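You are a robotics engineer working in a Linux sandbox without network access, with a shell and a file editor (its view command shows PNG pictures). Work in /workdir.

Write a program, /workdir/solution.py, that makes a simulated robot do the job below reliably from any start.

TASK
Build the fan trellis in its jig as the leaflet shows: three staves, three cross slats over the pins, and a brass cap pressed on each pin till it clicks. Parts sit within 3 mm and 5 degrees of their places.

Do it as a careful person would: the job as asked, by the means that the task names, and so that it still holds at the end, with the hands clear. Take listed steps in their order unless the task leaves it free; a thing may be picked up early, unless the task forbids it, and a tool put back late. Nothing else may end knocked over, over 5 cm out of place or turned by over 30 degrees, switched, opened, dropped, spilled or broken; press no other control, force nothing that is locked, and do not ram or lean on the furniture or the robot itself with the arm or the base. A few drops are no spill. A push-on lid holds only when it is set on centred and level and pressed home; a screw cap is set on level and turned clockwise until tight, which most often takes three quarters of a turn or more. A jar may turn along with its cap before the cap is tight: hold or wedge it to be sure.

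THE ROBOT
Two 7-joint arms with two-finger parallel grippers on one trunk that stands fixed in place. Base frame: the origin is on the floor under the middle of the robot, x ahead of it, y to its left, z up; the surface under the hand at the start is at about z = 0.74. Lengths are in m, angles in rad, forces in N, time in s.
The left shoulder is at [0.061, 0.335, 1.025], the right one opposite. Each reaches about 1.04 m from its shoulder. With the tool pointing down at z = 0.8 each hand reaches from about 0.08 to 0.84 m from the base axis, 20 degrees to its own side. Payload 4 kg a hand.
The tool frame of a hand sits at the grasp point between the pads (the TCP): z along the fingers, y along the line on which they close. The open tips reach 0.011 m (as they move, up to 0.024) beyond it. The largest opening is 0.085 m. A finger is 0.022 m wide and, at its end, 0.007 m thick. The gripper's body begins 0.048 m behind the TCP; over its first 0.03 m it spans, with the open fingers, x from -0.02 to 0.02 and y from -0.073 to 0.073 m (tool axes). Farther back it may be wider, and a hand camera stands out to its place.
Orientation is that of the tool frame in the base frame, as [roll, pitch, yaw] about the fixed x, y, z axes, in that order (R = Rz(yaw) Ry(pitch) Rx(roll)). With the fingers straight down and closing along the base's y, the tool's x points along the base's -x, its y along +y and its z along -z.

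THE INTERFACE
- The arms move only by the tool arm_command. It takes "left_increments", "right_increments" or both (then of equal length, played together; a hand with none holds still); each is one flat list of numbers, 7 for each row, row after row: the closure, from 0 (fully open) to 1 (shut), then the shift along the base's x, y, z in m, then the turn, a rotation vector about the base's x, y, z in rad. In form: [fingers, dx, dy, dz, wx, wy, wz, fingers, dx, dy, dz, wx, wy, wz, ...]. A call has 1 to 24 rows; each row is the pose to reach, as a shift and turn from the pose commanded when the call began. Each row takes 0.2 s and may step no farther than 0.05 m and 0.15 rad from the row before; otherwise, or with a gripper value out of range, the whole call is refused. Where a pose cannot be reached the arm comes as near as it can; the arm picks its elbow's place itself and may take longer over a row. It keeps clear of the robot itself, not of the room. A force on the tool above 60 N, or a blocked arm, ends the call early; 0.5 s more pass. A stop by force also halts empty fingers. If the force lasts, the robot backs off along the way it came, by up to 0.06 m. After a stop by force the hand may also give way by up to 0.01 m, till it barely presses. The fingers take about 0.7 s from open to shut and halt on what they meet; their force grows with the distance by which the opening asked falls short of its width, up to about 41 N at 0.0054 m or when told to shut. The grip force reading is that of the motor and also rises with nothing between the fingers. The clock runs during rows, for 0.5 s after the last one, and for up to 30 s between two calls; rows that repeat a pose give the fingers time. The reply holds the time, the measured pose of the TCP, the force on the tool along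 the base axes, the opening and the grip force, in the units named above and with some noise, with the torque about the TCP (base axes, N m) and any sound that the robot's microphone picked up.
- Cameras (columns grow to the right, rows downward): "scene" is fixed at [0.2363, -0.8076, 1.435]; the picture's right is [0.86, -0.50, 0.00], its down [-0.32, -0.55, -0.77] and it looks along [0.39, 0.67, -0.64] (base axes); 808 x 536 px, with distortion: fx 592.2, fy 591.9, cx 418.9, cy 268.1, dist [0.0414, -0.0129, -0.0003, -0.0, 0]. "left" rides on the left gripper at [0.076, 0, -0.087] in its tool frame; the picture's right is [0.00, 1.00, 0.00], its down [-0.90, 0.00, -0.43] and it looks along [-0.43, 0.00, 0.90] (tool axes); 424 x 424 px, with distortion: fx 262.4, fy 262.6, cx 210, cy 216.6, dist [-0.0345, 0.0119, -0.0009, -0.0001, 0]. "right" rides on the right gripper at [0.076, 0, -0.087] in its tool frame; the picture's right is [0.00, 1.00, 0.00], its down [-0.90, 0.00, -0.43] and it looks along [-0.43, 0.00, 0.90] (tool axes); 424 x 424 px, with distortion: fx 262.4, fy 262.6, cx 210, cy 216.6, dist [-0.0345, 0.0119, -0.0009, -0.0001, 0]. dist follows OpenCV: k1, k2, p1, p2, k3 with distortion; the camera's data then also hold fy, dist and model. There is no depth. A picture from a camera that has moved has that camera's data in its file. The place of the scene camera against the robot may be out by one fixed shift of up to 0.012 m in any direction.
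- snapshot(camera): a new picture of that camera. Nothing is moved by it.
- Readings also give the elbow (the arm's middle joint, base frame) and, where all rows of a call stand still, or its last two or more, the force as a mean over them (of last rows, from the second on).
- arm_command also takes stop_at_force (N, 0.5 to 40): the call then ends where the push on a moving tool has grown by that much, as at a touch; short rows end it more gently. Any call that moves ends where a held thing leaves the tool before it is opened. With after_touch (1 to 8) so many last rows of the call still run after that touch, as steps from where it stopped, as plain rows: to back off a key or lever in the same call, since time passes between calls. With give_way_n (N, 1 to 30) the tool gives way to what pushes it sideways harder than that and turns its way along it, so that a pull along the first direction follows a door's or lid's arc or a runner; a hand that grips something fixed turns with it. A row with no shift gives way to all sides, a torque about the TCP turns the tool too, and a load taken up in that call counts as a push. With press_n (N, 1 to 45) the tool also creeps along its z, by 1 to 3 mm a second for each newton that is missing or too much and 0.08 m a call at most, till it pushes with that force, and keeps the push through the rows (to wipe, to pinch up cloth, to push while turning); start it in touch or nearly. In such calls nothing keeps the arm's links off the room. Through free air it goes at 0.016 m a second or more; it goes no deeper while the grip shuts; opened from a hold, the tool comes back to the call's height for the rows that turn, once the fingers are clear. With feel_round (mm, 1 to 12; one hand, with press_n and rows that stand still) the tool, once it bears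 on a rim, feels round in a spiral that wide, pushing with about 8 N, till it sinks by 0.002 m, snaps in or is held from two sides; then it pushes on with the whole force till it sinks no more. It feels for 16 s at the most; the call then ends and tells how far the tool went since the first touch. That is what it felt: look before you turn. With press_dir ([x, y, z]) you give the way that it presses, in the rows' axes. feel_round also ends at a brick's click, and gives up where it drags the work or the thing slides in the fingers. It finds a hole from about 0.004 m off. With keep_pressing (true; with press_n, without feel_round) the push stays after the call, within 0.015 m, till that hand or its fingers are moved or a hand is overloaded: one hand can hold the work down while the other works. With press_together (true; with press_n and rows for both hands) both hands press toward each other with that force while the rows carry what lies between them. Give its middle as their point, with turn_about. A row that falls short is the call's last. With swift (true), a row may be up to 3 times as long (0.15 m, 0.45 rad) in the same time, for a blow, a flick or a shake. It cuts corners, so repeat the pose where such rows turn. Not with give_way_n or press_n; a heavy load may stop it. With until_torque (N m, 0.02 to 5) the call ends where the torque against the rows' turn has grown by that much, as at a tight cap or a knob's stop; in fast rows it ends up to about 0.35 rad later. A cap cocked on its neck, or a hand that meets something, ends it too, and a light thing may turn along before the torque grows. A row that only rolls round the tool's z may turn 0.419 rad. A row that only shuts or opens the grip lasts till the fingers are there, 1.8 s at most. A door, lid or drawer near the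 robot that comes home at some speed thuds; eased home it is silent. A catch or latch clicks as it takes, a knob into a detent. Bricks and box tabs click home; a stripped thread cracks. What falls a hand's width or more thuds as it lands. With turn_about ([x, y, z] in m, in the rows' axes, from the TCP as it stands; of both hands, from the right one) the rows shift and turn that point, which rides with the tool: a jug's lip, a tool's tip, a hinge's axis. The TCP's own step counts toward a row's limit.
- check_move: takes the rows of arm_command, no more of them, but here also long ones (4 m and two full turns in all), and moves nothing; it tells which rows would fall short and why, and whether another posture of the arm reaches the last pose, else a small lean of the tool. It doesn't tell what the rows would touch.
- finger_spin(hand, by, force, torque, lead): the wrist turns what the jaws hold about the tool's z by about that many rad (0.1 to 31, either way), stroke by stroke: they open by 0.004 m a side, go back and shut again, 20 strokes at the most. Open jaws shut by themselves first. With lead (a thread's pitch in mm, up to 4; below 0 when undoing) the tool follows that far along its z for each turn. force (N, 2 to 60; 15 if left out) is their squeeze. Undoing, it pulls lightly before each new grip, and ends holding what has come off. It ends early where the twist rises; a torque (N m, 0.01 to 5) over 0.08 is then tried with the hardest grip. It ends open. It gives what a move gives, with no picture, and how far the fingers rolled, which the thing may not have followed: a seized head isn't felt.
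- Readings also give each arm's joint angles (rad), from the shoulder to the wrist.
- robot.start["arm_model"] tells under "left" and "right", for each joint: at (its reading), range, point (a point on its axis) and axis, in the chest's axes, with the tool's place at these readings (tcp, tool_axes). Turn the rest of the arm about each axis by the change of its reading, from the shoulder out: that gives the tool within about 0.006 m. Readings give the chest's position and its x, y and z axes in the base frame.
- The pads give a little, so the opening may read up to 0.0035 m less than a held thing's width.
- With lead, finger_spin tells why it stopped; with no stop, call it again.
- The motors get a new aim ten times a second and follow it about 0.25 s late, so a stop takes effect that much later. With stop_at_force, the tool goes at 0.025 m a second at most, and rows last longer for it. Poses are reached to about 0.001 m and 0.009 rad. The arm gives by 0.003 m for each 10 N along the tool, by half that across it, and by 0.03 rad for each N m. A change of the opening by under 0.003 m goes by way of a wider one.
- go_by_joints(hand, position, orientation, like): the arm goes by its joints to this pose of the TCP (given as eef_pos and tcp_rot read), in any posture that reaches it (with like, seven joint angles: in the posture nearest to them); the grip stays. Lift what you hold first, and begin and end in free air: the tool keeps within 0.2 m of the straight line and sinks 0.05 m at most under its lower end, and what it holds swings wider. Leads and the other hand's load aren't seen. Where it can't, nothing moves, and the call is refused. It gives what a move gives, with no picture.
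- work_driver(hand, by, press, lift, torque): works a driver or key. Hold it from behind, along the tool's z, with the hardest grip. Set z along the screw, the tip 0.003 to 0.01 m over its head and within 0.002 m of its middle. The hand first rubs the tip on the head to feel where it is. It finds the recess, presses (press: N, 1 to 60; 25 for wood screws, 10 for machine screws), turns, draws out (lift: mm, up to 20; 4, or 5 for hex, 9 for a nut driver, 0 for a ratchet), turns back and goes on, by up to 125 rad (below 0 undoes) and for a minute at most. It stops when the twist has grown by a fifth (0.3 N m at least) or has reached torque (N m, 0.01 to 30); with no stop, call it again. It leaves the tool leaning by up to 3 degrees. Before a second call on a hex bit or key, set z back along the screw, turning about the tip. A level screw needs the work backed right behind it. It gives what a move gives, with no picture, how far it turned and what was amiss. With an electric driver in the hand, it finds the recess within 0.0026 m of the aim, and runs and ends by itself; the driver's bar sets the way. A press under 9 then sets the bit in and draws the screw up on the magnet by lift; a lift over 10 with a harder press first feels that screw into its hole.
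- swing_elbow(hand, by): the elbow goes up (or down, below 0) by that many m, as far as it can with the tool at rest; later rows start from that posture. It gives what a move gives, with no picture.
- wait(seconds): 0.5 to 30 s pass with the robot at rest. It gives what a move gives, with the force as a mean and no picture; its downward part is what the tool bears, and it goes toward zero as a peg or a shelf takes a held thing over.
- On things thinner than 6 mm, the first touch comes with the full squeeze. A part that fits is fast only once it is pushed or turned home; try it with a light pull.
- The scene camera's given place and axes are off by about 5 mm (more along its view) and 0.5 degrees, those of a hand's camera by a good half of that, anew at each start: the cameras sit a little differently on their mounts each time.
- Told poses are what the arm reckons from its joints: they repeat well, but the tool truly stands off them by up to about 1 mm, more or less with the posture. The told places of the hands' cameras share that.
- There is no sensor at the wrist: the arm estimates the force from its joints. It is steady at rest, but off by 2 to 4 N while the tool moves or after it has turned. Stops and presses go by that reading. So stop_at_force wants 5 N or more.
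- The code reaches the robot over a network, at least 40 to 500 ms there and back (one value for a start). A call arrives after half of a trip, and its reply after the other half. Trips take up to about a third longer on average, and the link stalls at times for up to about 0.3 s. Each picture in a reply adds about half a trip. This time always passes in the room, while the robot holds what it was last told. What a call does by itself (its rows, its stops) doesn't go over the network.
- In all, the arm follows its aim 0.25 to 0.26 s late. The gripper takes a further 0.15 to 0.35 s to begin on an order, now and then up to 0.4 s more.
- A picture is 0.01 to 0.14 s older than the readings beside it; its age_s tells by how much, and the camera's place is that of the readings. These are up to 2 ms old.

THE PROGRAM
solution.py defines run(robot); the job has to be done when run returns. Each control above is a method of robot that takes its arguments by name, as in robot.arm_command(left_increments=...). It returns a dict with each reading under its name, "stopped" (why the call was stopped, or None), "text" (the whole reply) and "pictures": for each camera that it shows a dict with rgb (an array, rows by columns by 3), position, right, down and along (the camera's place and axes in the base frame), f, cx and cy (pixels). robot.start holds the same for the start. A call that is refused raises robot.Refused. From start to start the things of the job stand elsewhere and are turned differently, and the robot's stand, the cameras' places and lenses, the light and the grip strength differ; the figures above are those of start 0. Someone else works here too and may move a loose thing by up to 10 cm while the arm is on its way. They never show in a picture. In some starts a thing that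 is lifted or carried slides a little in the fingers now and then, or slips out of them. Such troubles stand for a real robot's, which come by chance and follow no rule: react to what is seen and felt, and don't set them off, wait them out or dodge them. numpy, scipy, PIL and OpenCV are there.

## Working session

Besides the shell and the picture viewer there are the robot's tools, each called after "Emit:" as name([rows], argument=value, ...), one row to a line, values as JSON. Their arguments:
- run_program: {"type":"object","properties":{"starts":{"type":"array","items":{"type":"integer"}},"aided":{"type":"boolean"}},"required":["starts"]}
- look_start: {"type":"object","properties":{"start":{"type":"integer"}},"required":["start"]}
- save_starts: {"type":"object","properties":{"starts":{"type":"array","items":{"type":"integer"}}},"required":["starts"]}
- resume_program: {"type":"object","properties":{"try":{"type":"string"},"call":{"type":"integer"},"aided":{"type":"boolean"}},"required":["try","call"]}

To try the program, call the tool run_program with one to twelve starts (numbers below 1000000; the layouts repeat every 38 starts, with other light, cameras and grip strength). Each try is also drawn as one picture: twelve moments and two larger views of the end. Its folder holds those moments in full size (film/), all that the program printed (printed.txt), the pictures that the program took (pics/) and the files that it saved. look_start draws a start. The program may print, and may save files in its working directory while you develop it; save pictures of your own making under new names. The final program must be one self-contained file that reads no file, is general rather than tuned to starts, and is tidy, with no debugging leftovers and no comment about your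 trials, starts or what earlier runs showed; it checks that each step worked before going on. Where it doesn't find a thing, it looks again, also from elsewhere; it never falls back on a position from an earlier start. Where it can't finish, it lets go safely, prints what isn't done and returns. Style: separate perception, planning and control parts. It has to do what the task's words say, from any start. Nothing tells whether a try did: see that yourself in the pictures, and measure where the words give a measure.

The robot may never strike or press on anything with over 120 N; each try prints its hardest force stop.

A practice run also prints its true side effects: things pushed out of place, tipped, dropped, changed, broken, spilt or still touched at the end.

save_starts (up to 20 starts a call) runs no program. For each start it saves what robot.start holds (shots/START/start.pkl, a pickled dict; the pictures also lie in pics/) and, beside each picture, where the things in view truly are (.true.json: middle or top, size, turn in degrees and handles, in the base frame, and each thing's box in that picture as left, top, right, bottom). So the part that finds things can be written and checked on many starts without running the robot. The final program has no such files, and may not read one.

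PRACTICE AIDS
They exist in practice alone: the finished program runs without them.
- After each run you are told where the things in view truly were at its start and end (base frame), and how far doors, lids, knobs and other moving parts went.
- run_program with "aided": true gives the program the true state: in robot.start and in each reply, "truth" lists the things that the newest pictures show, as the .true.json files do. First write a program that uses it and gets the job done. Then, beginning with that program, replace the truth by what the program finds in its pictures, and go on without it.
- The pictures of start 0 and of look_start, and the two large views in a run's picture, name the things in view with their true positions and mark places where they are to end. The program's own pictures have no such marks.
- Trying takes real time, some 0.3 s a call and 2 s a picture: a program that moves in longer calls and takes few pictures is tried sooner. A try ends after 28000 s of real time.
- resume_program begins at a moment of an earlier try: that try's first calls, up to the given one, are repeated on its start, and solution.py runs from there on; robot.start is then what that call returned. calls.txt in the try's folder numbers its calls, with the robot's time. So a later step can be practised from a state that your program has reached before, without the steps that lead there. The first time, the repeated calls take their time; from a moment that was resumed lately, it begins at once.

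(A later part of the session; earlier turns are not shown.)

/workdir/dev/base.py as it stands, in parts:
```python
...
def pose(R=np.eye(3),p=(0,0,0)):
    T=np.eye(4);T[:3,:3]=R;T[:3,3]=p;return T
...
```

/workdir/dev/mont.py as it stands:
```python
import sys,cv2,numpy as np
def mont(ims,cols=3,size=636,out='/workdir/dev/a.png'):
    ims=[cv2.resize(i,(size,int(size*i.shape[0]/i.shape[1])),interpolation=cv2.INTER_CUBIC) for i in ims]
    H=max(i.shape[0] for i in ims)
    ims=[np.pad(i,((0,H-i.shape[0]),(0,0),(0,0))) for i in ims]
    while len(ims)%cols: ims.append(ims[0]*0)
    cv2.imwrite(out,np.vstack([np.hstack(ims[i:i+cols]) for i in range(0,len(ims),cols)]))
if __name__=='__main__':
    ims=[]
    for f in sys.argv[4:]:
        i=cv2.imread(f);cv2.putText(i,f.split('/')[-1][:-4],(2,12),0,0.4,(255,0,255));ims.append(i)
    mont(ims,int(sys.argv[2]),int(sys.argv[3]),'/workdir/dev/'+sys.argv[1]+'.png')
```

Emit:
run_program(starts=[9,4,33], aided=true)

```text
start 9: the program ran to its end; ended at 246 s after 121 calls; force stops 0; side effects: none; picture: runs/004_start9/film.png
truly, at the start (base frame, m): white trellis jig middle [0.625, 0.04, 0.759], turned -90.0 degrees; pinned stave middle [0.634, 0.264, 0.764], turned 10.0 degrees; pinned stave middle [0.65, 0.455, 0.764], turned -10.0 degrees; notched stave middle [0.66, 0.325, 0.757], turned 0.0 degrees; short cross slat middle [0.703, -0.19, 0.761], turned -90.0 degrees; medium cross slat middle [0.703, -0.245, 0.761], turned -90.0 degrees; long cross slat middle [0.703, -0.3, 0.761], turned -90.0 degrees; brass dome cap middle [0.64, -0.351, 0.756], turned 3.0 degrees; brass dome cap middle [0.527, -0.3, 0.756], turned 19.0 degrees; brass dome cap middle [0.451, -0.27, 0.747],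 turned 97.0 degrees; brass dome cap middle [0.801, -0.156, 0.756], turned 40.0 degrees; brass dome cap middle [0.572, -0.233, 0.756], turned -96.0 degrees; brass dome cap middle [0.483, -0.21, 0.747], turned 107.0 degrees; trellis kit board middle [0.66, 0.04, 0.748], turned -90.0 degrees
truly, at the end (base frame, m): white trellis jig middle [0.707, 0.035, 0.759], turned -91.0 degrees; pinned stave middle [0.634, 0.264, 0.764], turned 10.0 degrees; pinned stave middle [0.65, 0.455, 0.764], turned -10.0 degrees; notched stave middle [0.66, 0.325, 0.757], turned 0.0 degrees; short cross slat middle [0.703, -0.19, 0.761], turned -90.0 degrees; medium cross slat middle [0.703, -0.245, 0.761], turned -90.0 degrees; long cross slat middle [0.703, -0.3, 0.761], turned -90.0 degrees; brass dome cap middle [0.64, -0.351, 0.756], turned 3.0 degrees; brass dome cap middle [0.527, -0.3, 0.756], turned 19.0 degrees; brass dome cap middle [0.451, -0.27, 0.747], turned 97.0 degrees; brass dome cap middle [0.801, -0.156, 0.756], turned 40.0 degrees; brass dome cap middle [0.572, -0.233, 0.756], turned -96.0 degrees; brass dome cap middle [0.483, -0.21, 0.747], turned 107.0 degrees
0.8     0.3312] [0.001 0.003 0.001] None q [ 0.13  0.66 -0.07  1.7   0.29  0.4  -0.43] pred [-0.08 -0.43] can -0.32 3 2.4 1.1
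right err [-0.0076 -0.2418 -0.8087] [-0.002  0.005 -0.002] None q [ 0.27  0.92  0.18  0.94 -0.04  1.26 -1.35] pred [ 0.2  -1.34] can -1.43 12 4.1 2.5
right err [-0.1299 -0.1191  0.1913] [ 0.001  0.007 -0.002] None q [-0.12  0.96 -0.46  0.94  0.3   1.26  1.16] pred [-0.48  1.16] can 1.37 21 5.9 2.8
right err [0.3166 0.6571 0.3076] [-0.001  0.001  0.006] None q [-0.1   0.81 -0.62  1.4   0.8   0.93  2.02] pred [-0.61  2.04] can 2.42 13 4.3 2.1
right err [-0.355  -1.2451 -0.2   ] [ 0.004 -0.002 -0.002] None q [-0.14  0.77 -0.55  1.81  0.58  0.73  1.48] pred [-0.55  1.47] can 1.99 7 3.1 1.5
right err [0.4012 1.1207 0.7   ] [-0.003  0.001 -0.003] None q [ 0.12  0.64 -0.17  1.95  0.18  0.56  0.39] pred [-0.17  0.39] can 0.56 11 3.8 1.9
right err [-0.0547 -0.2265 -0.2   ] [0.003 0.001 0.   ] None q [ 0.51  0.65  0.26  1.93 -0.27  0.59 -0.78] pred [ 0.25 -0.77] can -1.03 12 4.2 2.4
right err [ 0.445   0.0451 -0.7   ] [-0.003  0.004 -0.001] None q [ 0.73  0.78  0.66  1.81 -0.66  0.78 -1.93] pred [ 0.67 -1.93] can -2.51 12 4.0 3.6
right err [0.545  0.3549 0.    ] [ 0.006  0.007 -0.003] None q [-0.28  0.71 -0.55  1.96  0.62  0.64  1.54] pred [-0.54  1.56] can 2.12 33 9.4 8.3
right err [-0.7988 -0.0793 -0.1   ] [-0.003  0.004  0.004] None q [-0.03  0.59 -0.17  2.1   0.21  0.47  0.5 ] pred [-0.17  0.5 ] can 0.7 11 3.9 2.4
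right err [ 0.6453 -0.3265 -0.1   ] [0.    0.003 0.002] None q [ 0.38  0.59  0.24  2.09 -0.29  0.49 -0.63] pred [ 0.25 -0.63] can -0.91 12 4.0 2.4
right err [-0.255   0.8451  0.1   ] [ 0.     0.004 -0.006] None q [ 0.65  0.71  0.66  1.97 -0.68  0.69 -1.76] pred [ 0.67 -1.76] can -2.4 12 4.1 2.4
right err [-0.155  -0.3451 -0.4   ] [ 0.002 -0.003  0.003] None q [-0.31  0.8  -0.52  1.68  0.52  0.81  1.75] pred [-0.53  1.74] can 2.19 33 9.4 5.3
right err [0.2012 0.1207 0.7   ] [ 0.     0.    -0.003] None q [-0.09  0.67 -0.15  1.83  0.16  0.65  0.64] pred [-0.15  0.64] can 0.78 11 3.9 2.1
right err [0.0453 0.3735 0.1   ] [-0.001  0.001  0.003] None q [ 0.28  0.67  0.26  1.84 -0.27  0.66 -0.57] pred [ 0.27 -0.56] can -0.81 12 4.1 2.1
right err [-0.455  -0.6549 -0.7   ] [-0.001 -0.001 -0.001] None q [ 0.52  0.8   0.66  1.71 -0.63  0.86 -1.77] pred [ 0.67 -1.77] can -2.31 12 4.1 2.4
right err [0.1 0.4 0.1] [ 0.002  0.    -0.005] None q [-0.01  0.29  0.28  1.75 -0.09  1.12  0.32] pred [0.27 0.32] can 0.23 17 5.1 3.2
t1 1797978391.908946

start 4: the program ran to its end; ended at 215 s after 125 calls; force stops 0; side effects: none; picture: runs/004_start4/film.png
truly, at the start (base frame, m): white trellis jig middle [0.59, 0.03, 0.759], turned -34.0 degrees; pinned stave middle [0.616, 0.424, 0.764], turned 4.0 degrees; pinned stave middle [0.66, 0.385, 0.764], turned 0.0 degrees; notched stave middle [0.66, 0.325, 0.757], turned 0.0 degrees; short cross slat middle [0.703, -0.19, 0.761], turned -90.0 degrees; medium cross slat middle [0.703, -0.245, 0.761], turned -90.0 degrees; long cross slat middle [0.703, -0.3, 0.761], turned -90.0 degrees; brass dome cap middle [0.46, -0.324, 0.747], turned 97.0 degrees; brass dome cap middle [0.543, -0.342, 0.756], turned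 173.0 degrees; brass dome cap middle [0.532, -0.194, 0.756], turned 144.0 degrees; brass dome cap middle [0.522, -0.408, 0.747], turned 134.0 degrees; brass dome cap middle [0.737, -0.369, 0.756], turned -99.0 degrees; brass dome cap middle [0.33, -0.113, 0.747], turned -13.0 degrees; trellis kit board middle [0.66, 0.04, 0.748], turned -90.0 degrees
truly, at the end (base frame, m): white trellis jig middle [0.59, 0.03, 0.759], turned -34.0 degrees; pinned stave middle [0.616, 0.424, 0.764], turned 4.0 degrees; pinned stave middle [0.66, 0.385, 0.764], turned 0.0 degrees; notched stave middle [0.66, 0.325, 0.757], turned 0.0 degrees; short cross slat middle [0.703, -0.19, 0.761], turned -90.0 degrees; medium cross slat middle [0.703, -0.245, 0.761], turned -90.0 degrees; long cross slat middle [0.703, -0.3, 0.761], turned -90.0 degrees; brass dome cap middle [0.46, -0.324, 0.747], turned 97.0 degrees; brass dome cap middle [0.543, -0.342, 0.756], turned 173.0 degrees; brass dome cap middle [0.532, -0.194, 0.756], turned 144.0 degrees; brass dome cap middle [0.522, -0.408, 0.747], turned 134.0 degrees; brass dome cap middle [0.737, -0.369, 0.756], turned -99.0 degrees; brass dome cap middle [0.33, -0.113, 0.747], turned -13.0 degrees
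 [ 0.001  0.005 -0.001] None q [ 0.11  0.66 -0.1   1.69  0.35  0.41 -0.47] pred [-0.12 -0.47] can -0.32 3 1.8 1.0
right err [ 0.4924 -0.3418 -0.1087] [-0.001 -0.002  0.004] None q [ 0.25  0.93  0.13  0.92 -0.01  1.27 -1.37] pred [ 0.15 -1.36] can -1.43 12 3.4 1.8
right err [-0.3299 -0.5191 -0.1087] [ 0.001 -0.002 -0.005] None q [-0.14  0.98 -0.53  0.92  0.35  1.29  1.14] pred [-0.52  1.14] can 1.37 21 5.3 3.0
right err [0.4166 0.1571 0.3076] [0.002 0.001 0.001] None q [-0.12  0.82 -0.66  1.4   0.83  0.94  2.01] pred [-0.67  2.01] can 2.42 13 3.7 2.0
right err [-0.355   0.2549 -0.3   ] [ 0.    -0.002  0.002] None q [-0.58  0.85 -0.61  1.67  0.63  0.83  1.89] pred [-0.6  1.9] can 2.41 7 2.6 1.4
right err [ 0.0012 -0.4793  0.1   ] [-0.     0.005 -0.001] None q [-0.39  0.7  -0.25  1.82  0.26  0.64  0.79] pred [-0.25  0.78] can 1.03 11 3.3 1.7
right err [ 0.5453  0.4735 -0.2   ] [ 0.004  0.002 -0.004] None q [-0.02  0.68  0.17  1.86 -0.18  0.62 -0.4 ] pred [ 0.17 -0.4 ] can -0.56 12 3.5 1.8
right err [ 0.045   0.1451 -0.3   ] [-0.005  0.005  0.002] None q [ 0.25  0.79  0.58  1.74 -0.58  0.79 -1.59] pred [ 0.59 -1.59] can -2.09 12 3.5 1.8
right err [-0.155  -0.7451 -0.2   ] [-0.     0.004  0.003] None q [-0.45  0.74 -0.59  1.93  0.64  0.67  1.65] pred [-0.59  1.65] can 2.25 33 8.6 5.7
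right err [-0.2988  0.8207 -0.1   ] [-0.003 -0.003 -0.001] None q [-0.2   0.6  -0.22  2.06  0.25  0.5   0.6 ] pred [-0.21  0.6 ] can 0.85 11 3.3 2.1
right err [ 0.1453 -0.5265 -0.1   ] [ 0.001 -0.001 -0.004] None q [ 0.21  0.59  0.2   2.08 -0.24  0.49 -0.53] pred [ 0.2  -0.53] can -0.76 12 3.5 2.1
right err [0.245  0.3451 0.5   ] [ 0.004 -0.002  0.003] None q [ 0.5   0.71  0.63  1.95 -0.64  0.69 -1.68] pred [ 0.63 -1.66] can -2.27 12 3.6 1.9
right err [-0.355   0.9549 -0.3   ] [ 0.001 -0.001 -0.003] None q [ 0.21  0.62 -0.52  2.16  0.63  0.51  0.99] pred [-0.52  0.99] can 1.61 33 8.5 7.8
right err [ 0.2012 -0.3793 -0.1   ] [-0.006 -0.003 -0.001] None q [ 0.55  0.52 -0.14  2.27  0.18  0.36 -0.04] pred [-0.13 -0.05] can 0.14 11 3.3 2.2
right err [0.2453 0.1735 0.7   ] [ 0.004 -0.007  0.005] None q [ 0.96  0.55  0.28  2.19 -0.35  0.45 -1.11] pred [ 0.28 -1.11] can -1.46 12 3.5 2.2
right err [ 0.045  -0.5549 -0.8   ] [ 0.005  0.001 -0.001] None q [ 1.19  0.67  0.7   2.1  -0.74  0.63 -2.17] pred [ 0.7  -2.17] can -2.89 12 3.5 2.3
right err [ 0.5  0.1 -0.1] [-0.002 -0.002  0.001] None q [ 0.1   0.3   0.44  1.75 -0.14  1.13  0.38] pred [0.45 0.38] can 0.23 17 4.5 2.5
t1 1797978375.814133

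start 33: the program ran to its end; ended at 229 s after 121 calls; force stops 0; side effects: none; picture: runs/004_start33/film.png
truly, at the start (base frame, m): white trellis jig middle [0.625, 0.04, 0.759], turned -90.0 degrees; pinned stave middle [0.66, 0.265, 0.764], turned 0.0 degrees; pinned stave middle [0.713, 0.393, 0.764], turned -14.0 degrees; notched stave middle [0.66, 0.325, 0.757], turned 0.0 degrees; short cross slat middle [0.703, -0.19, 0.761], turned -90.0 degrees; medium cross slat middle [0.703, -0.245, 0.761], turned -90.0 degrees; long cross slat middle [0.703, -0.3, 0.761], turned -90.0 degrees; brass dome cap middle [0.535, -0.421, 0.747], turned 16.0 degrees; brass dome cap middle [0.482, 0.034, 0.747], turned 174.0 degrees; brass dome cap middle [0.576, -0.346, 0.756], turned 68.0 degrees; brass dome cap middle [0.406, -0.245, 0.747], turned -107.0 degrees; brass dome cap middle [0.549, -0.206, 0.756], turned 163.0 degrees; brass dome cap middle [0.656, -0.333, 0.756], turned 106.0 degrees; trellis kit board middle [0.66, 0.04, 0.748], turned -90.0 degrees
truly, at the end (base frame, m): white trellis jig middle [0.625, 0.04, 0.759], turned -90.0 degrees; pinned stave middle [0.66, 0.265, 0.764], turned 0.0 degrees; pinned stave middle [0.713, 0.393, 0.764], turned -14.0 degrees; notched stave middle [0.66, 0.325, 0.757], turned 0.0 degrees; short cross slat middle [0.703, -0.19, 0.761], turned -90.0 degrees; medium cross slat middle [0.703, -0.245, 0.761], turned -90.0 degrees; long cross slat middle [0.703, -0.3, 0.761], turned -90.0 degrees; brass dome cap middle [0.535, -0.421, 0.747], turned 16.0 degrees; brass dome cap middle [0.482, 0.034, 0.747], turned 174.0 degrees; brass dome cap middle [0.576, -0.346, 0.756], turned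 68.0 degrees; brass dome cap middle [0.406, -0.245, 0.747], turned -107.0 degrees; brass dome cap middle [0.549, -0.206, 0.756], turned 163.0 degrees; brass dome cap middle [0.656, -0.333, 0.756], turned 106.0 degrees
] [-0.    -0.001 -0.   ] None q [ 0.12  0.66 -0.08  1.69  0.3   0.41 -0.44] pred [-0.09 -0.44] can -0.32 3 2.0 1.3
right err [-0.1076  0.9582  0.2913] [0.004 0.002 0.003] None q [ 0.28  0.93  0.2   0.93 -0.06  1.27 -1.35] pred [ 0.19 -1.35] can -1.43 12 3.8 2.0
right err [ 0.9701 -0.7191 -0.4087] [0.002 0.    0.   ] None q [-0.12  0.97 -0.47  0.92  0.31  1.28  1.16] pred [-0.46  1.16] can 1.37 21 5.5 3.1
right err [-0.8834 -0.1429  0.3076] [0.005 0.003 0.   ] None q [-0.09  0.8  -0.61  1.41  0.8   0.92  2.03] pred [-0.62  2.03] can 2.42 13 4.0 2.1
right err [0.145  0.1549 0.1   ] [-0.008 -0.001 -0.001] None q [-0.58  0.86 -0.58  1.61  0.58  0.85  1.97] pred [-0.56  1.97] can 2.43 7 2.9 1.5
right err [ 0.2012 -0.0793  0.4   ] [ 0.    -0.003  0.003] None q [-0.38  0.73 -0.21  1.76  0.22  0.68  0.85] pred [-0.21  0.85] can 1.05 11 3.6 1.8
right err [ 0.7453  0.2735 -0.1   ] [-0.003 -0.001  0.002] None q [-0.03  0.7   0.2   1.81 -0.22  0.66 -0.35] pred [ 0.21 -0.34] can -0.54 12 3.7 1.9
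right err [-0.755  -0.4549 -0.4   ] [-0.005 -0.001 -0.004] None q [ 0.23  0.82  0.61  1.68 -0.6   0.84 -1.56] pred [ 0.61 -1.56] can -2.06 12 3.8 2.0
right err [0.245  0.4549 0.1   ] [ 0.002  0.004 -0.004] None q [-0.22  0.66 -0.55  2.09  0.65  0.56  1.41] pred [-0.54  1.42] can 2.04 33 9.0 6.6
right err [-0.4988 -0.0793  0.3   ] [-0.006 -0.002 -0.001] None q [ 0.05  0.54 -0.17  2.22  0.22  0.4   0.4 ] pred [-0.16  0.39] can 0.61 11 3.5 2.1
right err [ 0.2453 -0.1265 -0.3   ] [-0.001 -0.002  0.007] None q [ 0.49  0.55  0.24  2.2  -0.31  0.43 -0.7 ] pred [ 0.24 -0.7 ] can -1.01 12 3.8 2.1
right err [-0.255  -0.0549  0.    ] [-0.    -0.004 -0.008] None q [ 0.76  0.66  0.67  2.09 -0.71  0.63 -1.79] pred [ 0.67 -1.79] can -2.49 12 3.7 2.4
right err [ 0.545  -0.8451 -0.2   ] [-0.004 -0.001  0.005] None q [ 0.4   0.91 -0.46  1.42  0.45  0.92  1.21] pred [-0.47  1.2 ] can 1.54 33 9.0 5.7
right err [-0.0988  0.1207  0.4   ] [-0.007 -0.001  0.002] None q [ 0.64  0.81 -0.1   1.54  0.09  0.79  0.02] pred [-0.1   0.02] can 0.1 11 3.5 2.0
right err [-0.0547  0.6735 -0.2   ] [ 0.003 -0.005 -0.002] None q [ 0.93  0.86  0.3   1.44 -0.29  0.89 -1.24] pred [ 0.31 -1.24] can -1.46 12 3.8 2.1
right err [-0.255  -0.0549  0.4   ] [-0.001  0.002 -0.002] None q [ 1.05  0.98  0.66  1.31 -0.62  1.05 -2.5 ] pred [ 0.67 -2.5 ] can -2.92 12 3.8 2.1
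right err [ 0.1 -0.9 -0.4] [-0.002  0.004  0.002] None q [ 0.02  0.29  0.33  1.76 -0.1   1.11  0.34] pred [0.33 0.34] can 0.23 17 4.8 3.3
t1 1797978379.5489228
```

```bash
cd /workdir; grep -h "^t[01]" runs/*/printed.txt; head -42 runs/*start9/printed.txt
```

```text
t0 1797978171.7073815
t1 1797978379.5489228
t0 1797978171.585544
t1 1797978375.814133
t0 1797978172.14454
t1 1797978391.908946
t0 1797978172.14454
J [-0.2301  0.2849  0.      1.7443  0.      1.1126  0.2302] [-0.216  0.284  0.017  1.745 -0.007  1.114  0.241] [-0.1 -0.1  0.1] 7.4 3.874488592147827
J [-0.2301  0.2849  0.      1.7442 -0.0001  1.1125  0.2301] [-0.248  0.288 -0.021  1.742  0.005  1.115  0.23 ] [ 0.3 -0.1  0.1] 15.0 5.121602296829224
left err [-0.3723 -0.1     0.3926] [ 0.001  0.    -0.004] None q [ 0.63  0.49 -0.02  1.51  0.33  0.84 -0.83] pred [-0.03 -0.83] can -0.82 9 10.7 3.4
left err [ 0.537   0.2488 -0.8028] [-0.004  0.001  0.   ] None q [ 0.66  0.98  0.26  0.61 -0.02  1.64 -1.9 ] pred [ 0.26 -1.9 ] can -1.98 14 4.5 3.2
left err [-0.0593  0.1485 -0.48  ] [ 0.006 -0.004 -0.001] None q [ 0.62  1.05  0.14  0.67 -0.13  1.43 -1.73] pred [ 0.14 -1.74] can -1.78 3 2.3 1.3
left err [-0.0754 -0.1209  1.54  ] [-0.002  0.005  0.003] None q [ 0.35  0.83 -0.02  1.22  0.02  1.09 -0.97] pred [ 0.   -0.96] can -0.96 5 2.7 1.6
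left err [-0.075  -0.3    -0.3286] [ 0.001 -0.002 -0.004] None q [ 0.79  0.74  0.06  1.44  0.36  0.7  -1.  ] pred [ 0.06 -1.  ] can -1.04 8 3.5 2.3
left err [ 0.4942  0.7773 -0.321 ] [0.002 0.003 0.005] None q [-0.09  0.81 -0.57  1.48  0.38  0.81  0.47] pred [-0.55  0.47] can 0.9 10 3.6 2.1
left err [-0.0372 -0.7097  0.2   ] [-0.003 -0.004 -0.   ] None q [ 0.33  0.98 -0.61  0.7   0.49  1.57  0.9 ] pred [-0.63  0.89] can 1.1 6 2.9 1.6
left err [-0.1597  0.2504  0.0016] [ 0.005  0.003 -0.001] None q [ 0.16  0.85 -0.84  1.3   0.82  1.18  1.92] pred [-0.83  1.92] can 2.34 12 4.0 2.4
left err [-0.5109  0.3239 -0.7211] [ 0.001 -0.004 -0.002] None q [-0.04  0.89 -0.83  1.43  0.88  1.04  2.  ] pred [-0.82  2.  ] can 2.51 3 2.4 1.5
left err [ 0.9 -0.6  0.4] [-0.002 -0.002  0.003] None q [ 0.18  1.04 -0.58  1.08  0.46  1.1   0.86] pred [-0.6   0.85] can 1.19 13 4.3 3.3
grip 0 0.0853 0.1
grip 0.3 0.0592 0.0
grip 0.5 0.0425 0.1
grip 0.65 0.0304 0.0
grip 0.8 0.017 0.0
grip 1 0.0 29.3
grip 0 0.0853 0.0
left err [-0.0821  0.4     0.0322] [ 0.003  0.002 -0.002] None q [ 0.03  0.36 -0.17  1.83  0.24  0.57 -0.36] pred [-0.16 -0.35] can -0.25 15 4.1 3.0
left err [-0.5383 -0.7907  0.02  ] [-0.     0.004 -0.001] None q [-0.18  0.84 -0.58  1.23  0.46  1.19  1.08] pred [-0.57  1.09] can 1.39 15 4.7 3.3
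left err [-0.4383 -0.8093 -0.68  ] [-0.002 -0.003 -0.001] None q [ 0.2   0.77  0.16  1.24 -0.12  1.14 -1.54] pred [ 0.15 -1.54] can -1.62 23 7.4 6.1
left err [0.4179 0.8    0.6322] [ 0.    -0.002  0.   ] None q [-0.52  0.44 -0.31  1.72  0.05  0.61  0.22] pred [-0.32  0.21] can 0.44 15 4.7 2.7
left err [-0.5383 -0.7907 -0.88  ] [ 0.002 -0.002  0.003] None q [-0.47  0.91 -0.57  1.1   0.46  1.26  1.44] pred [-0.56  1.44] can 1.72 15 4.7 3.5
left err [ 0.2617 -0.3093  0.22  ] [-0.003 -0.003  0.004] None q [-0.14  0.83  0.13  1.12 -0.1   1.2  -1.23] pred [ 0.13 -1.23] can -1.29 23 7.4 6.2
left err [-0.0821 -0.2     0.2322] [ 0.001  0.002 -0.004] None q [-0.18  0.42 -0.26  1.77  0.23  0.57 -0.21] pred [-0.25 -0.2 ] can -0.01 15 4.7 2.4
left err [-0.0383  0.5093 -0.78  ] [ 0.    -0.001 -0.001] None q [-0.27  0.92 -0.62  1.13  0.51  1.24  1.19] pred [-0.61  1.19] can 1.5 15 4.6 2.3
left err [-0.1383 -0.1093  0.22  ] [-0.002  0.004 -0.001] None q [ 0.06  0.82  0.1   1.15 -0.08  1.17 -1.46] pred [ 0.08 -1.47] can -1.51 23 7.4 4.7
left err [-0.8  0.   0.1] [-0.004  0.004  0.003] None q [-0.44  0.3  -0.28  1.74  0.09  1.11  0.14] pred [-0.27  0.14] can 0.23 12 4.2 1.9
right err [-0.7723  0.4    -0.1074] [0.001 0.001 0.002] None q [ 0.74  0.61 -0.04  1.31  0.37  0.96 -0.94] pred [-0.06 -0.95] can -0.92 11 105.9 1.8
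unreach [0.6222 0.0564 0.9556] [ 0.6794  1.4378  0.     -0.4349  0.2081  2.2243 -1.9628]
right err [ 0.4407 -0.7485  0.42  ] [0.002 0.001 0.005] None q [ 0.52  0.92  0.1   0.95 -0.09  1.28 -1.64] pred [ 0.09 -1.64] can -1.68 12 4.1 1.9
unreach [0.6138 0.1377 0.8512] [ 0.6996  1.403   0.     -0.041   0.0001  1.7791 -1.2996]
right err [ 0.025   0.8    -0.4286] [-0.003 -0.002  0.001] None q [ 0.65  0.65  0.03  1.65  0.4   0.56 -0.94] pred [ 0.03 -0.95] can -0.97 12 4.0 2.0
right err [ 0.3942 -0.1773 -0.021 ] [ 0.003  0.006 -0.004] None q [ 0.46  1.02 -0.46  0.96  0.38  1.04  0.16] pred [-0.48  0.15] can 0.4 10 3.7 1.7
right err [-0.2372  0.0097  0.3   ] [-0.005 -0.001  0.001] None q [ 0.55  1.14 -0.51  0.28  0.46  1.75  0.92] pred [-0.52  0.92] can 0.99 6 2.9 1.3
right err [ 0.5403 -0.1504 -0.2984] [ 0.002  0.006 -0.004] None q [ 0.39  0.91 -0.71  1.07  0.76  1.26  1.92] pred [-0.69  1.94] can 2.25 12 4.0 2.4
right err [-0.5109 -0.2239  0.3789] [0.002 0.003 0.007] None q [ 0.6   1.16 -0.65  0.64  0.78  1.37  1.99] pred [-0.66  2.  ] can 2.2 3 2.4 1.2
right err [-0.1  0.  -0.3] [-0.008  0.002 -0.001] None q [ 0.34  1.12 -0.56  0.88  0.45  1.18  0.81] pred [-0.56  0.81] can 1.07 13 4.3 2.3
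grip 0 0.0853 0.1
grip 0.3 0.0592 0.0
```

```bash
cd /workdir; cat > dev/u.py <<'E'
import sys;sys.path.insert(0,'/workdir/dev')
from base import *
from mont import mont
import cv2
def load(r): return pickle.load(open(f'/workdir/runs/{r}/out.pkl','rb'))
def camT(p): return pose(np.array([p['right'],p['down'],p['along']]).T,p['position'])
def proj(p,X,T=None):
    T=camT(p) if T is None else T
    x=(np.atleast_2d(X)-T[:3,3])@T[:3,:3];a,b=x[:,0]/x[:,2],x[:,1]/x[:,2];k1,k2,p1,p2,k3=p['dist'];r=a*a+b*b;k=1+r*(k1+r*(k2+r*k3))
    return np.c_[p['f']*(a*k+2*p1*a*b+p2*(r+2*a*a))+p['cx'],p['fy']*(b*k+p1*(r+2*b*b)+2*p2*a*b)+p['cy']]
def crop(p,X,w):
    u=proj(p,X)[0];return cv2.getRectSubPix(np.ascontiguousarray(p['rgb'][...,::-1]),(w,w),(float(round(u[0])+.5),float(round(u[1])+.5)))
E
python3 -c "
from dev.u import *
ims=[]
for r in ['004_start4','004_start9','004_start33']:
    o=load(r)
    c=[p for p in o if p['tag']=='cap']
    for p in c[:12 if '4' in r[-1] else 8]:
        t=min([t for t in p['truth'] if 'cap' in t['name']],key=lambda t:np.linalg.norm(t['centre']-p['T'][:3,3]))
        ims.append(crop(p,t['centre'],64))
for p in o[:16]:
    C=np.linalg.inv(p['T'])@camT(p);print(C[:3,3]*1e3,Rot.from_matrix(C[:3,:3]).as_rotvec(),p['age_s'],p['position'])
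mont(ims,8,240)
o=load('004_start33')
f=[p['rgb'][...,::-1] for p in o if p['tag']=='finger']
mont([f[i] for i in (0,2,4,5,6,9)],3,600,'dev/b.png')
"
```

```text
[ 76.3599   0.1605 -87.5688] [-0.3503 -0.3502  1.5444] 0.018 [0.6039 0.0389 1.0894]
[ 76.5004   0.2333 -88.0141] [-0.3478 -0.35    1.5452] 0.014 [0.6321 0.081  1.0566]
[ 76.0938   0.024  -87.6524] [-0.347  -0.3497  1.5432] 0.024 [0.6515 0.0274 0.9673]
[ 75.9978   0.2745 -87.4997] [-0.3464 -0.3508  1.5426] 0.027 [0.6763 0.1651 0.9391]
[ 77.0032  -0.7388 -87.1677] [-0.3509 -0.3506  1.5425] 0.041 [ 0.6114 -0.0405  0.9777]
[ 76.6178  -0.2184 -87.2731] [-0.3516 -0.3491  1.5427] 0.034 [0.6399 0.1096 0.9485]
[ 76.2158  -0.2574 -87.7005] [-0.3512 -0.3495  1.5446] 0.014 [ 0.6217 -0.0599  1.0422]
[ 76.061   -0.2452 -87.336 ] [-0.3482 -0.3471  1.5442] 0.031 [0.4935 0.022  0.9826]
[ 76.1223  -0.2521 -87.4587] [-0.3487 -0.348   1.5449] 0.032 [0.5244 0.1153 0.931 ]
[ 76.4405  -0.3146 -87.6739] [-0.3513 -0.3481  1.5443] 0.025 [ 0.6255 -0.0274  0.9036]
[ 76.4405  -0.3146 -87.6739] [-0.3513 -0.3481  1.5443] 0.026 [ 0.6255 -0.0274  0.9036]
[ 76.4405  -0.3146 -87.6739] [-0.3513 -0.3481  1.5443] 0.017 [ 0.6255 -0.0274  0.9036]
[ 76.4405  -0.3146 -87.6739] [-0.3513 -0.3481  1.5443] 0.018 [ 0.6255 -0.0274  0.9036]
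[ 76.4405  -0.3146 -87.6739] [-0.3513 -0.3481  1.5444] 0.042 [ 0.6255 -0.0274  0.9036]
[ 76.4406  -0.4146 -87.6739] [-0.3513 -0.3481  1.5443] 0.042 [ 0.6255 -0.0274  0.9036]
[ 76.7974  -0.3392 -87.3941] [-0.3489 -0.3514  1.5456] 0.031 [0.6411 0.2656 1.0647]
```

View /workdir/dev/a.png

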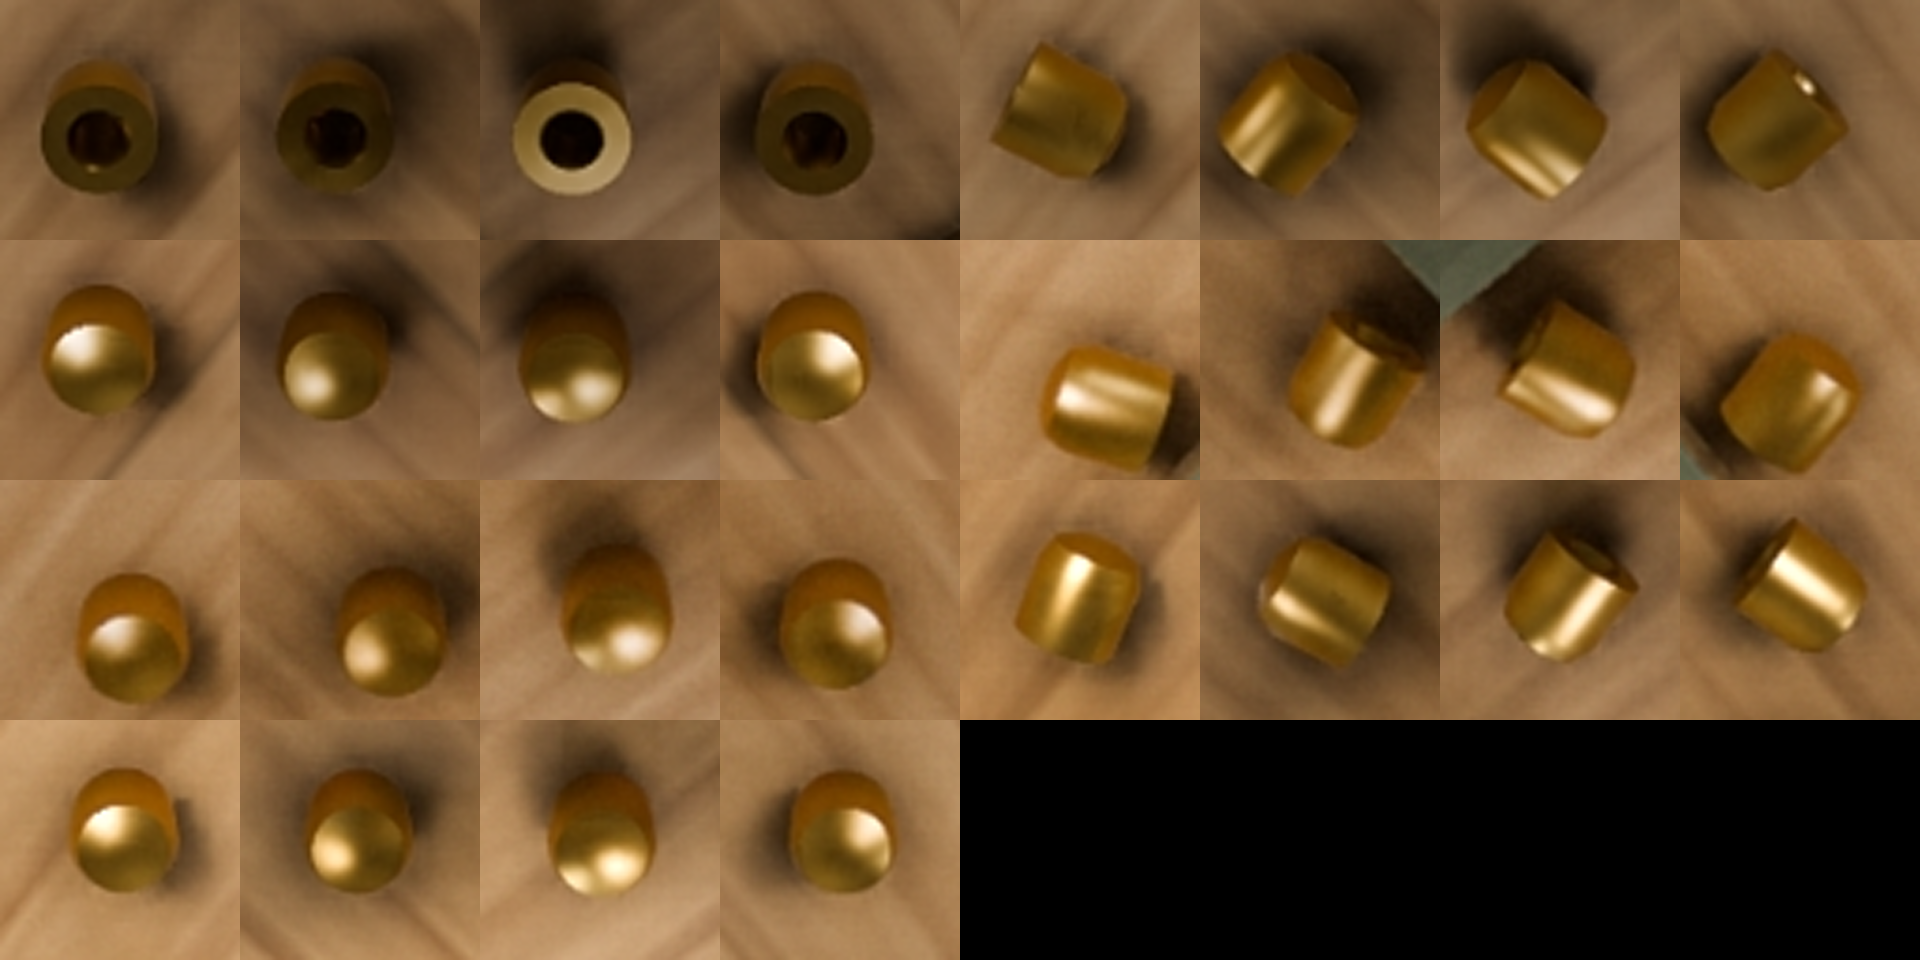

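View /workdir/dev/b.png

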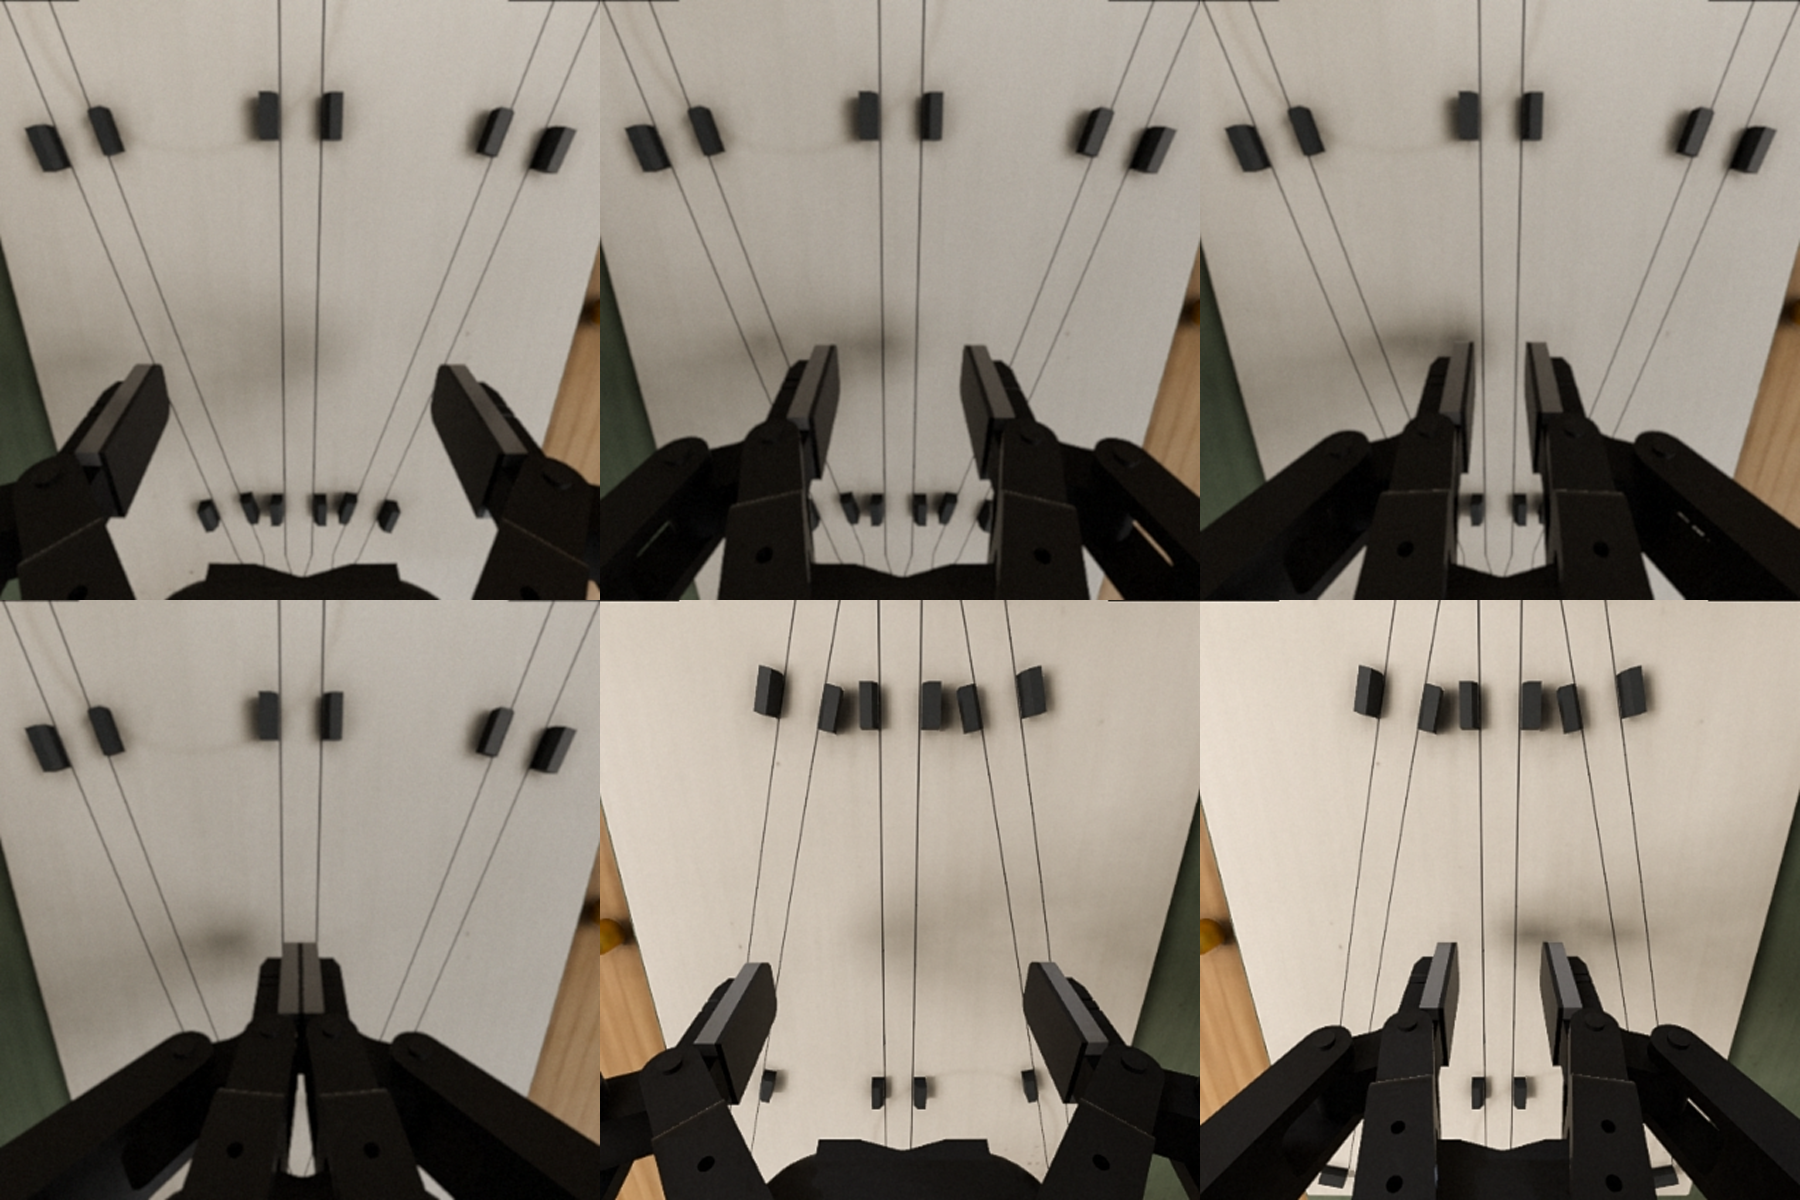

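```bash
cd /workdir; cat >> dev/u.py <<'E'
def ortho(p,T,xr,yr,res=0.00025,C=None,grid=True):
    xs=np.arange(xr[0],xr[1],res);ys=np.arange(yr[1],yr[0],-res);X,Y=np.meshgrid(xs,ys)
    u=proj(p,np.c_[X.ravel(),Y.ravel(),X.ravel()*0]@T[:3,:3].T+T[:3,3],C).reshape(*X.shape,2).astype(np.float32)
    im=cv2.remap(np.ascontiguousarray(p['rgb'][...,::-1]),u,None,cv2.INTER_CUBIC)
    if grid:
        for x in range(int(np.ceil(xr[0]*100)),int(xr[1]*100)+1):
            c=int(round((x/100-xr[0])/res));cv2.line(im,(c,0),(c,14),(255,0,255));cv2.putText(im,str(x*10),(c-12,25),0,0.35,(255,0,255))
    return im
E
python3 -c "
from dev.u import *
o=load('004_start33')
J=pose(rot([0,0,-np.pi/2]),[0.625,0.04,0.765])
im=ortho(o[0],J,(-0.18,0.18),(-0.12,0.12))
n,l,st,ce=cv2.connectedComponentsWithStats((im[...,1]<75).astype(np.uint8))
print(np.c_[ce[:,0]/4-180,120-ce[:,1]/4,st[:,2:4]/4][(st[:,4]>300)&(st[:,4]<4000)].round(1))
s=[p for p in o if p['tag']=='stave'];t=[p for p in o if p['tag']=='slat']
print(len(s))
ims=[im[:560],ortho(s[0],pose(p=[0.66,0.265,0.761]),(-0.18,0.18),(-0.015,0.02)),ortho(s[-3],pose(p=[0.66,0.325,0.766]),(-0.18,0.18),(-0.015,0.02)),ortho(t[0],pose(p=[0.703,-0.245,0.765]),(-0.18,0.18),(-0.07,0.075))]
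cv2.imwrite('dev/a.png',np.vstack(ims))
"
```

```text
[[ 148.4   95.6   10.8   15.2]
 [  74.8   88.4   14.2   10. ]
 [  79.8   67.8   15.     8.5]
 [ -93.7   46.9   14.8    9.5]
 [ -88.8   19.1   15.2   21.2]
 [-152.5   21.4   10.    13.2]
 [  84.2   12.1   14.2    7.2]
 [-152.6    2.4    8.8   12.5]
 [ 157.3    1.3    8.8   13. ]
 [ -88.7  -15.5   15.5   21.8]
 [  84.2   -8.5   14.     5.5]
 [-152.5  -17.     9.8   12. ]
 [ -93.8  -42.4   15.     8.8]
 [  79.6  -64.6   14.     8.2]
 [  74.8  -84.9   13.5    8.5]]
9
```

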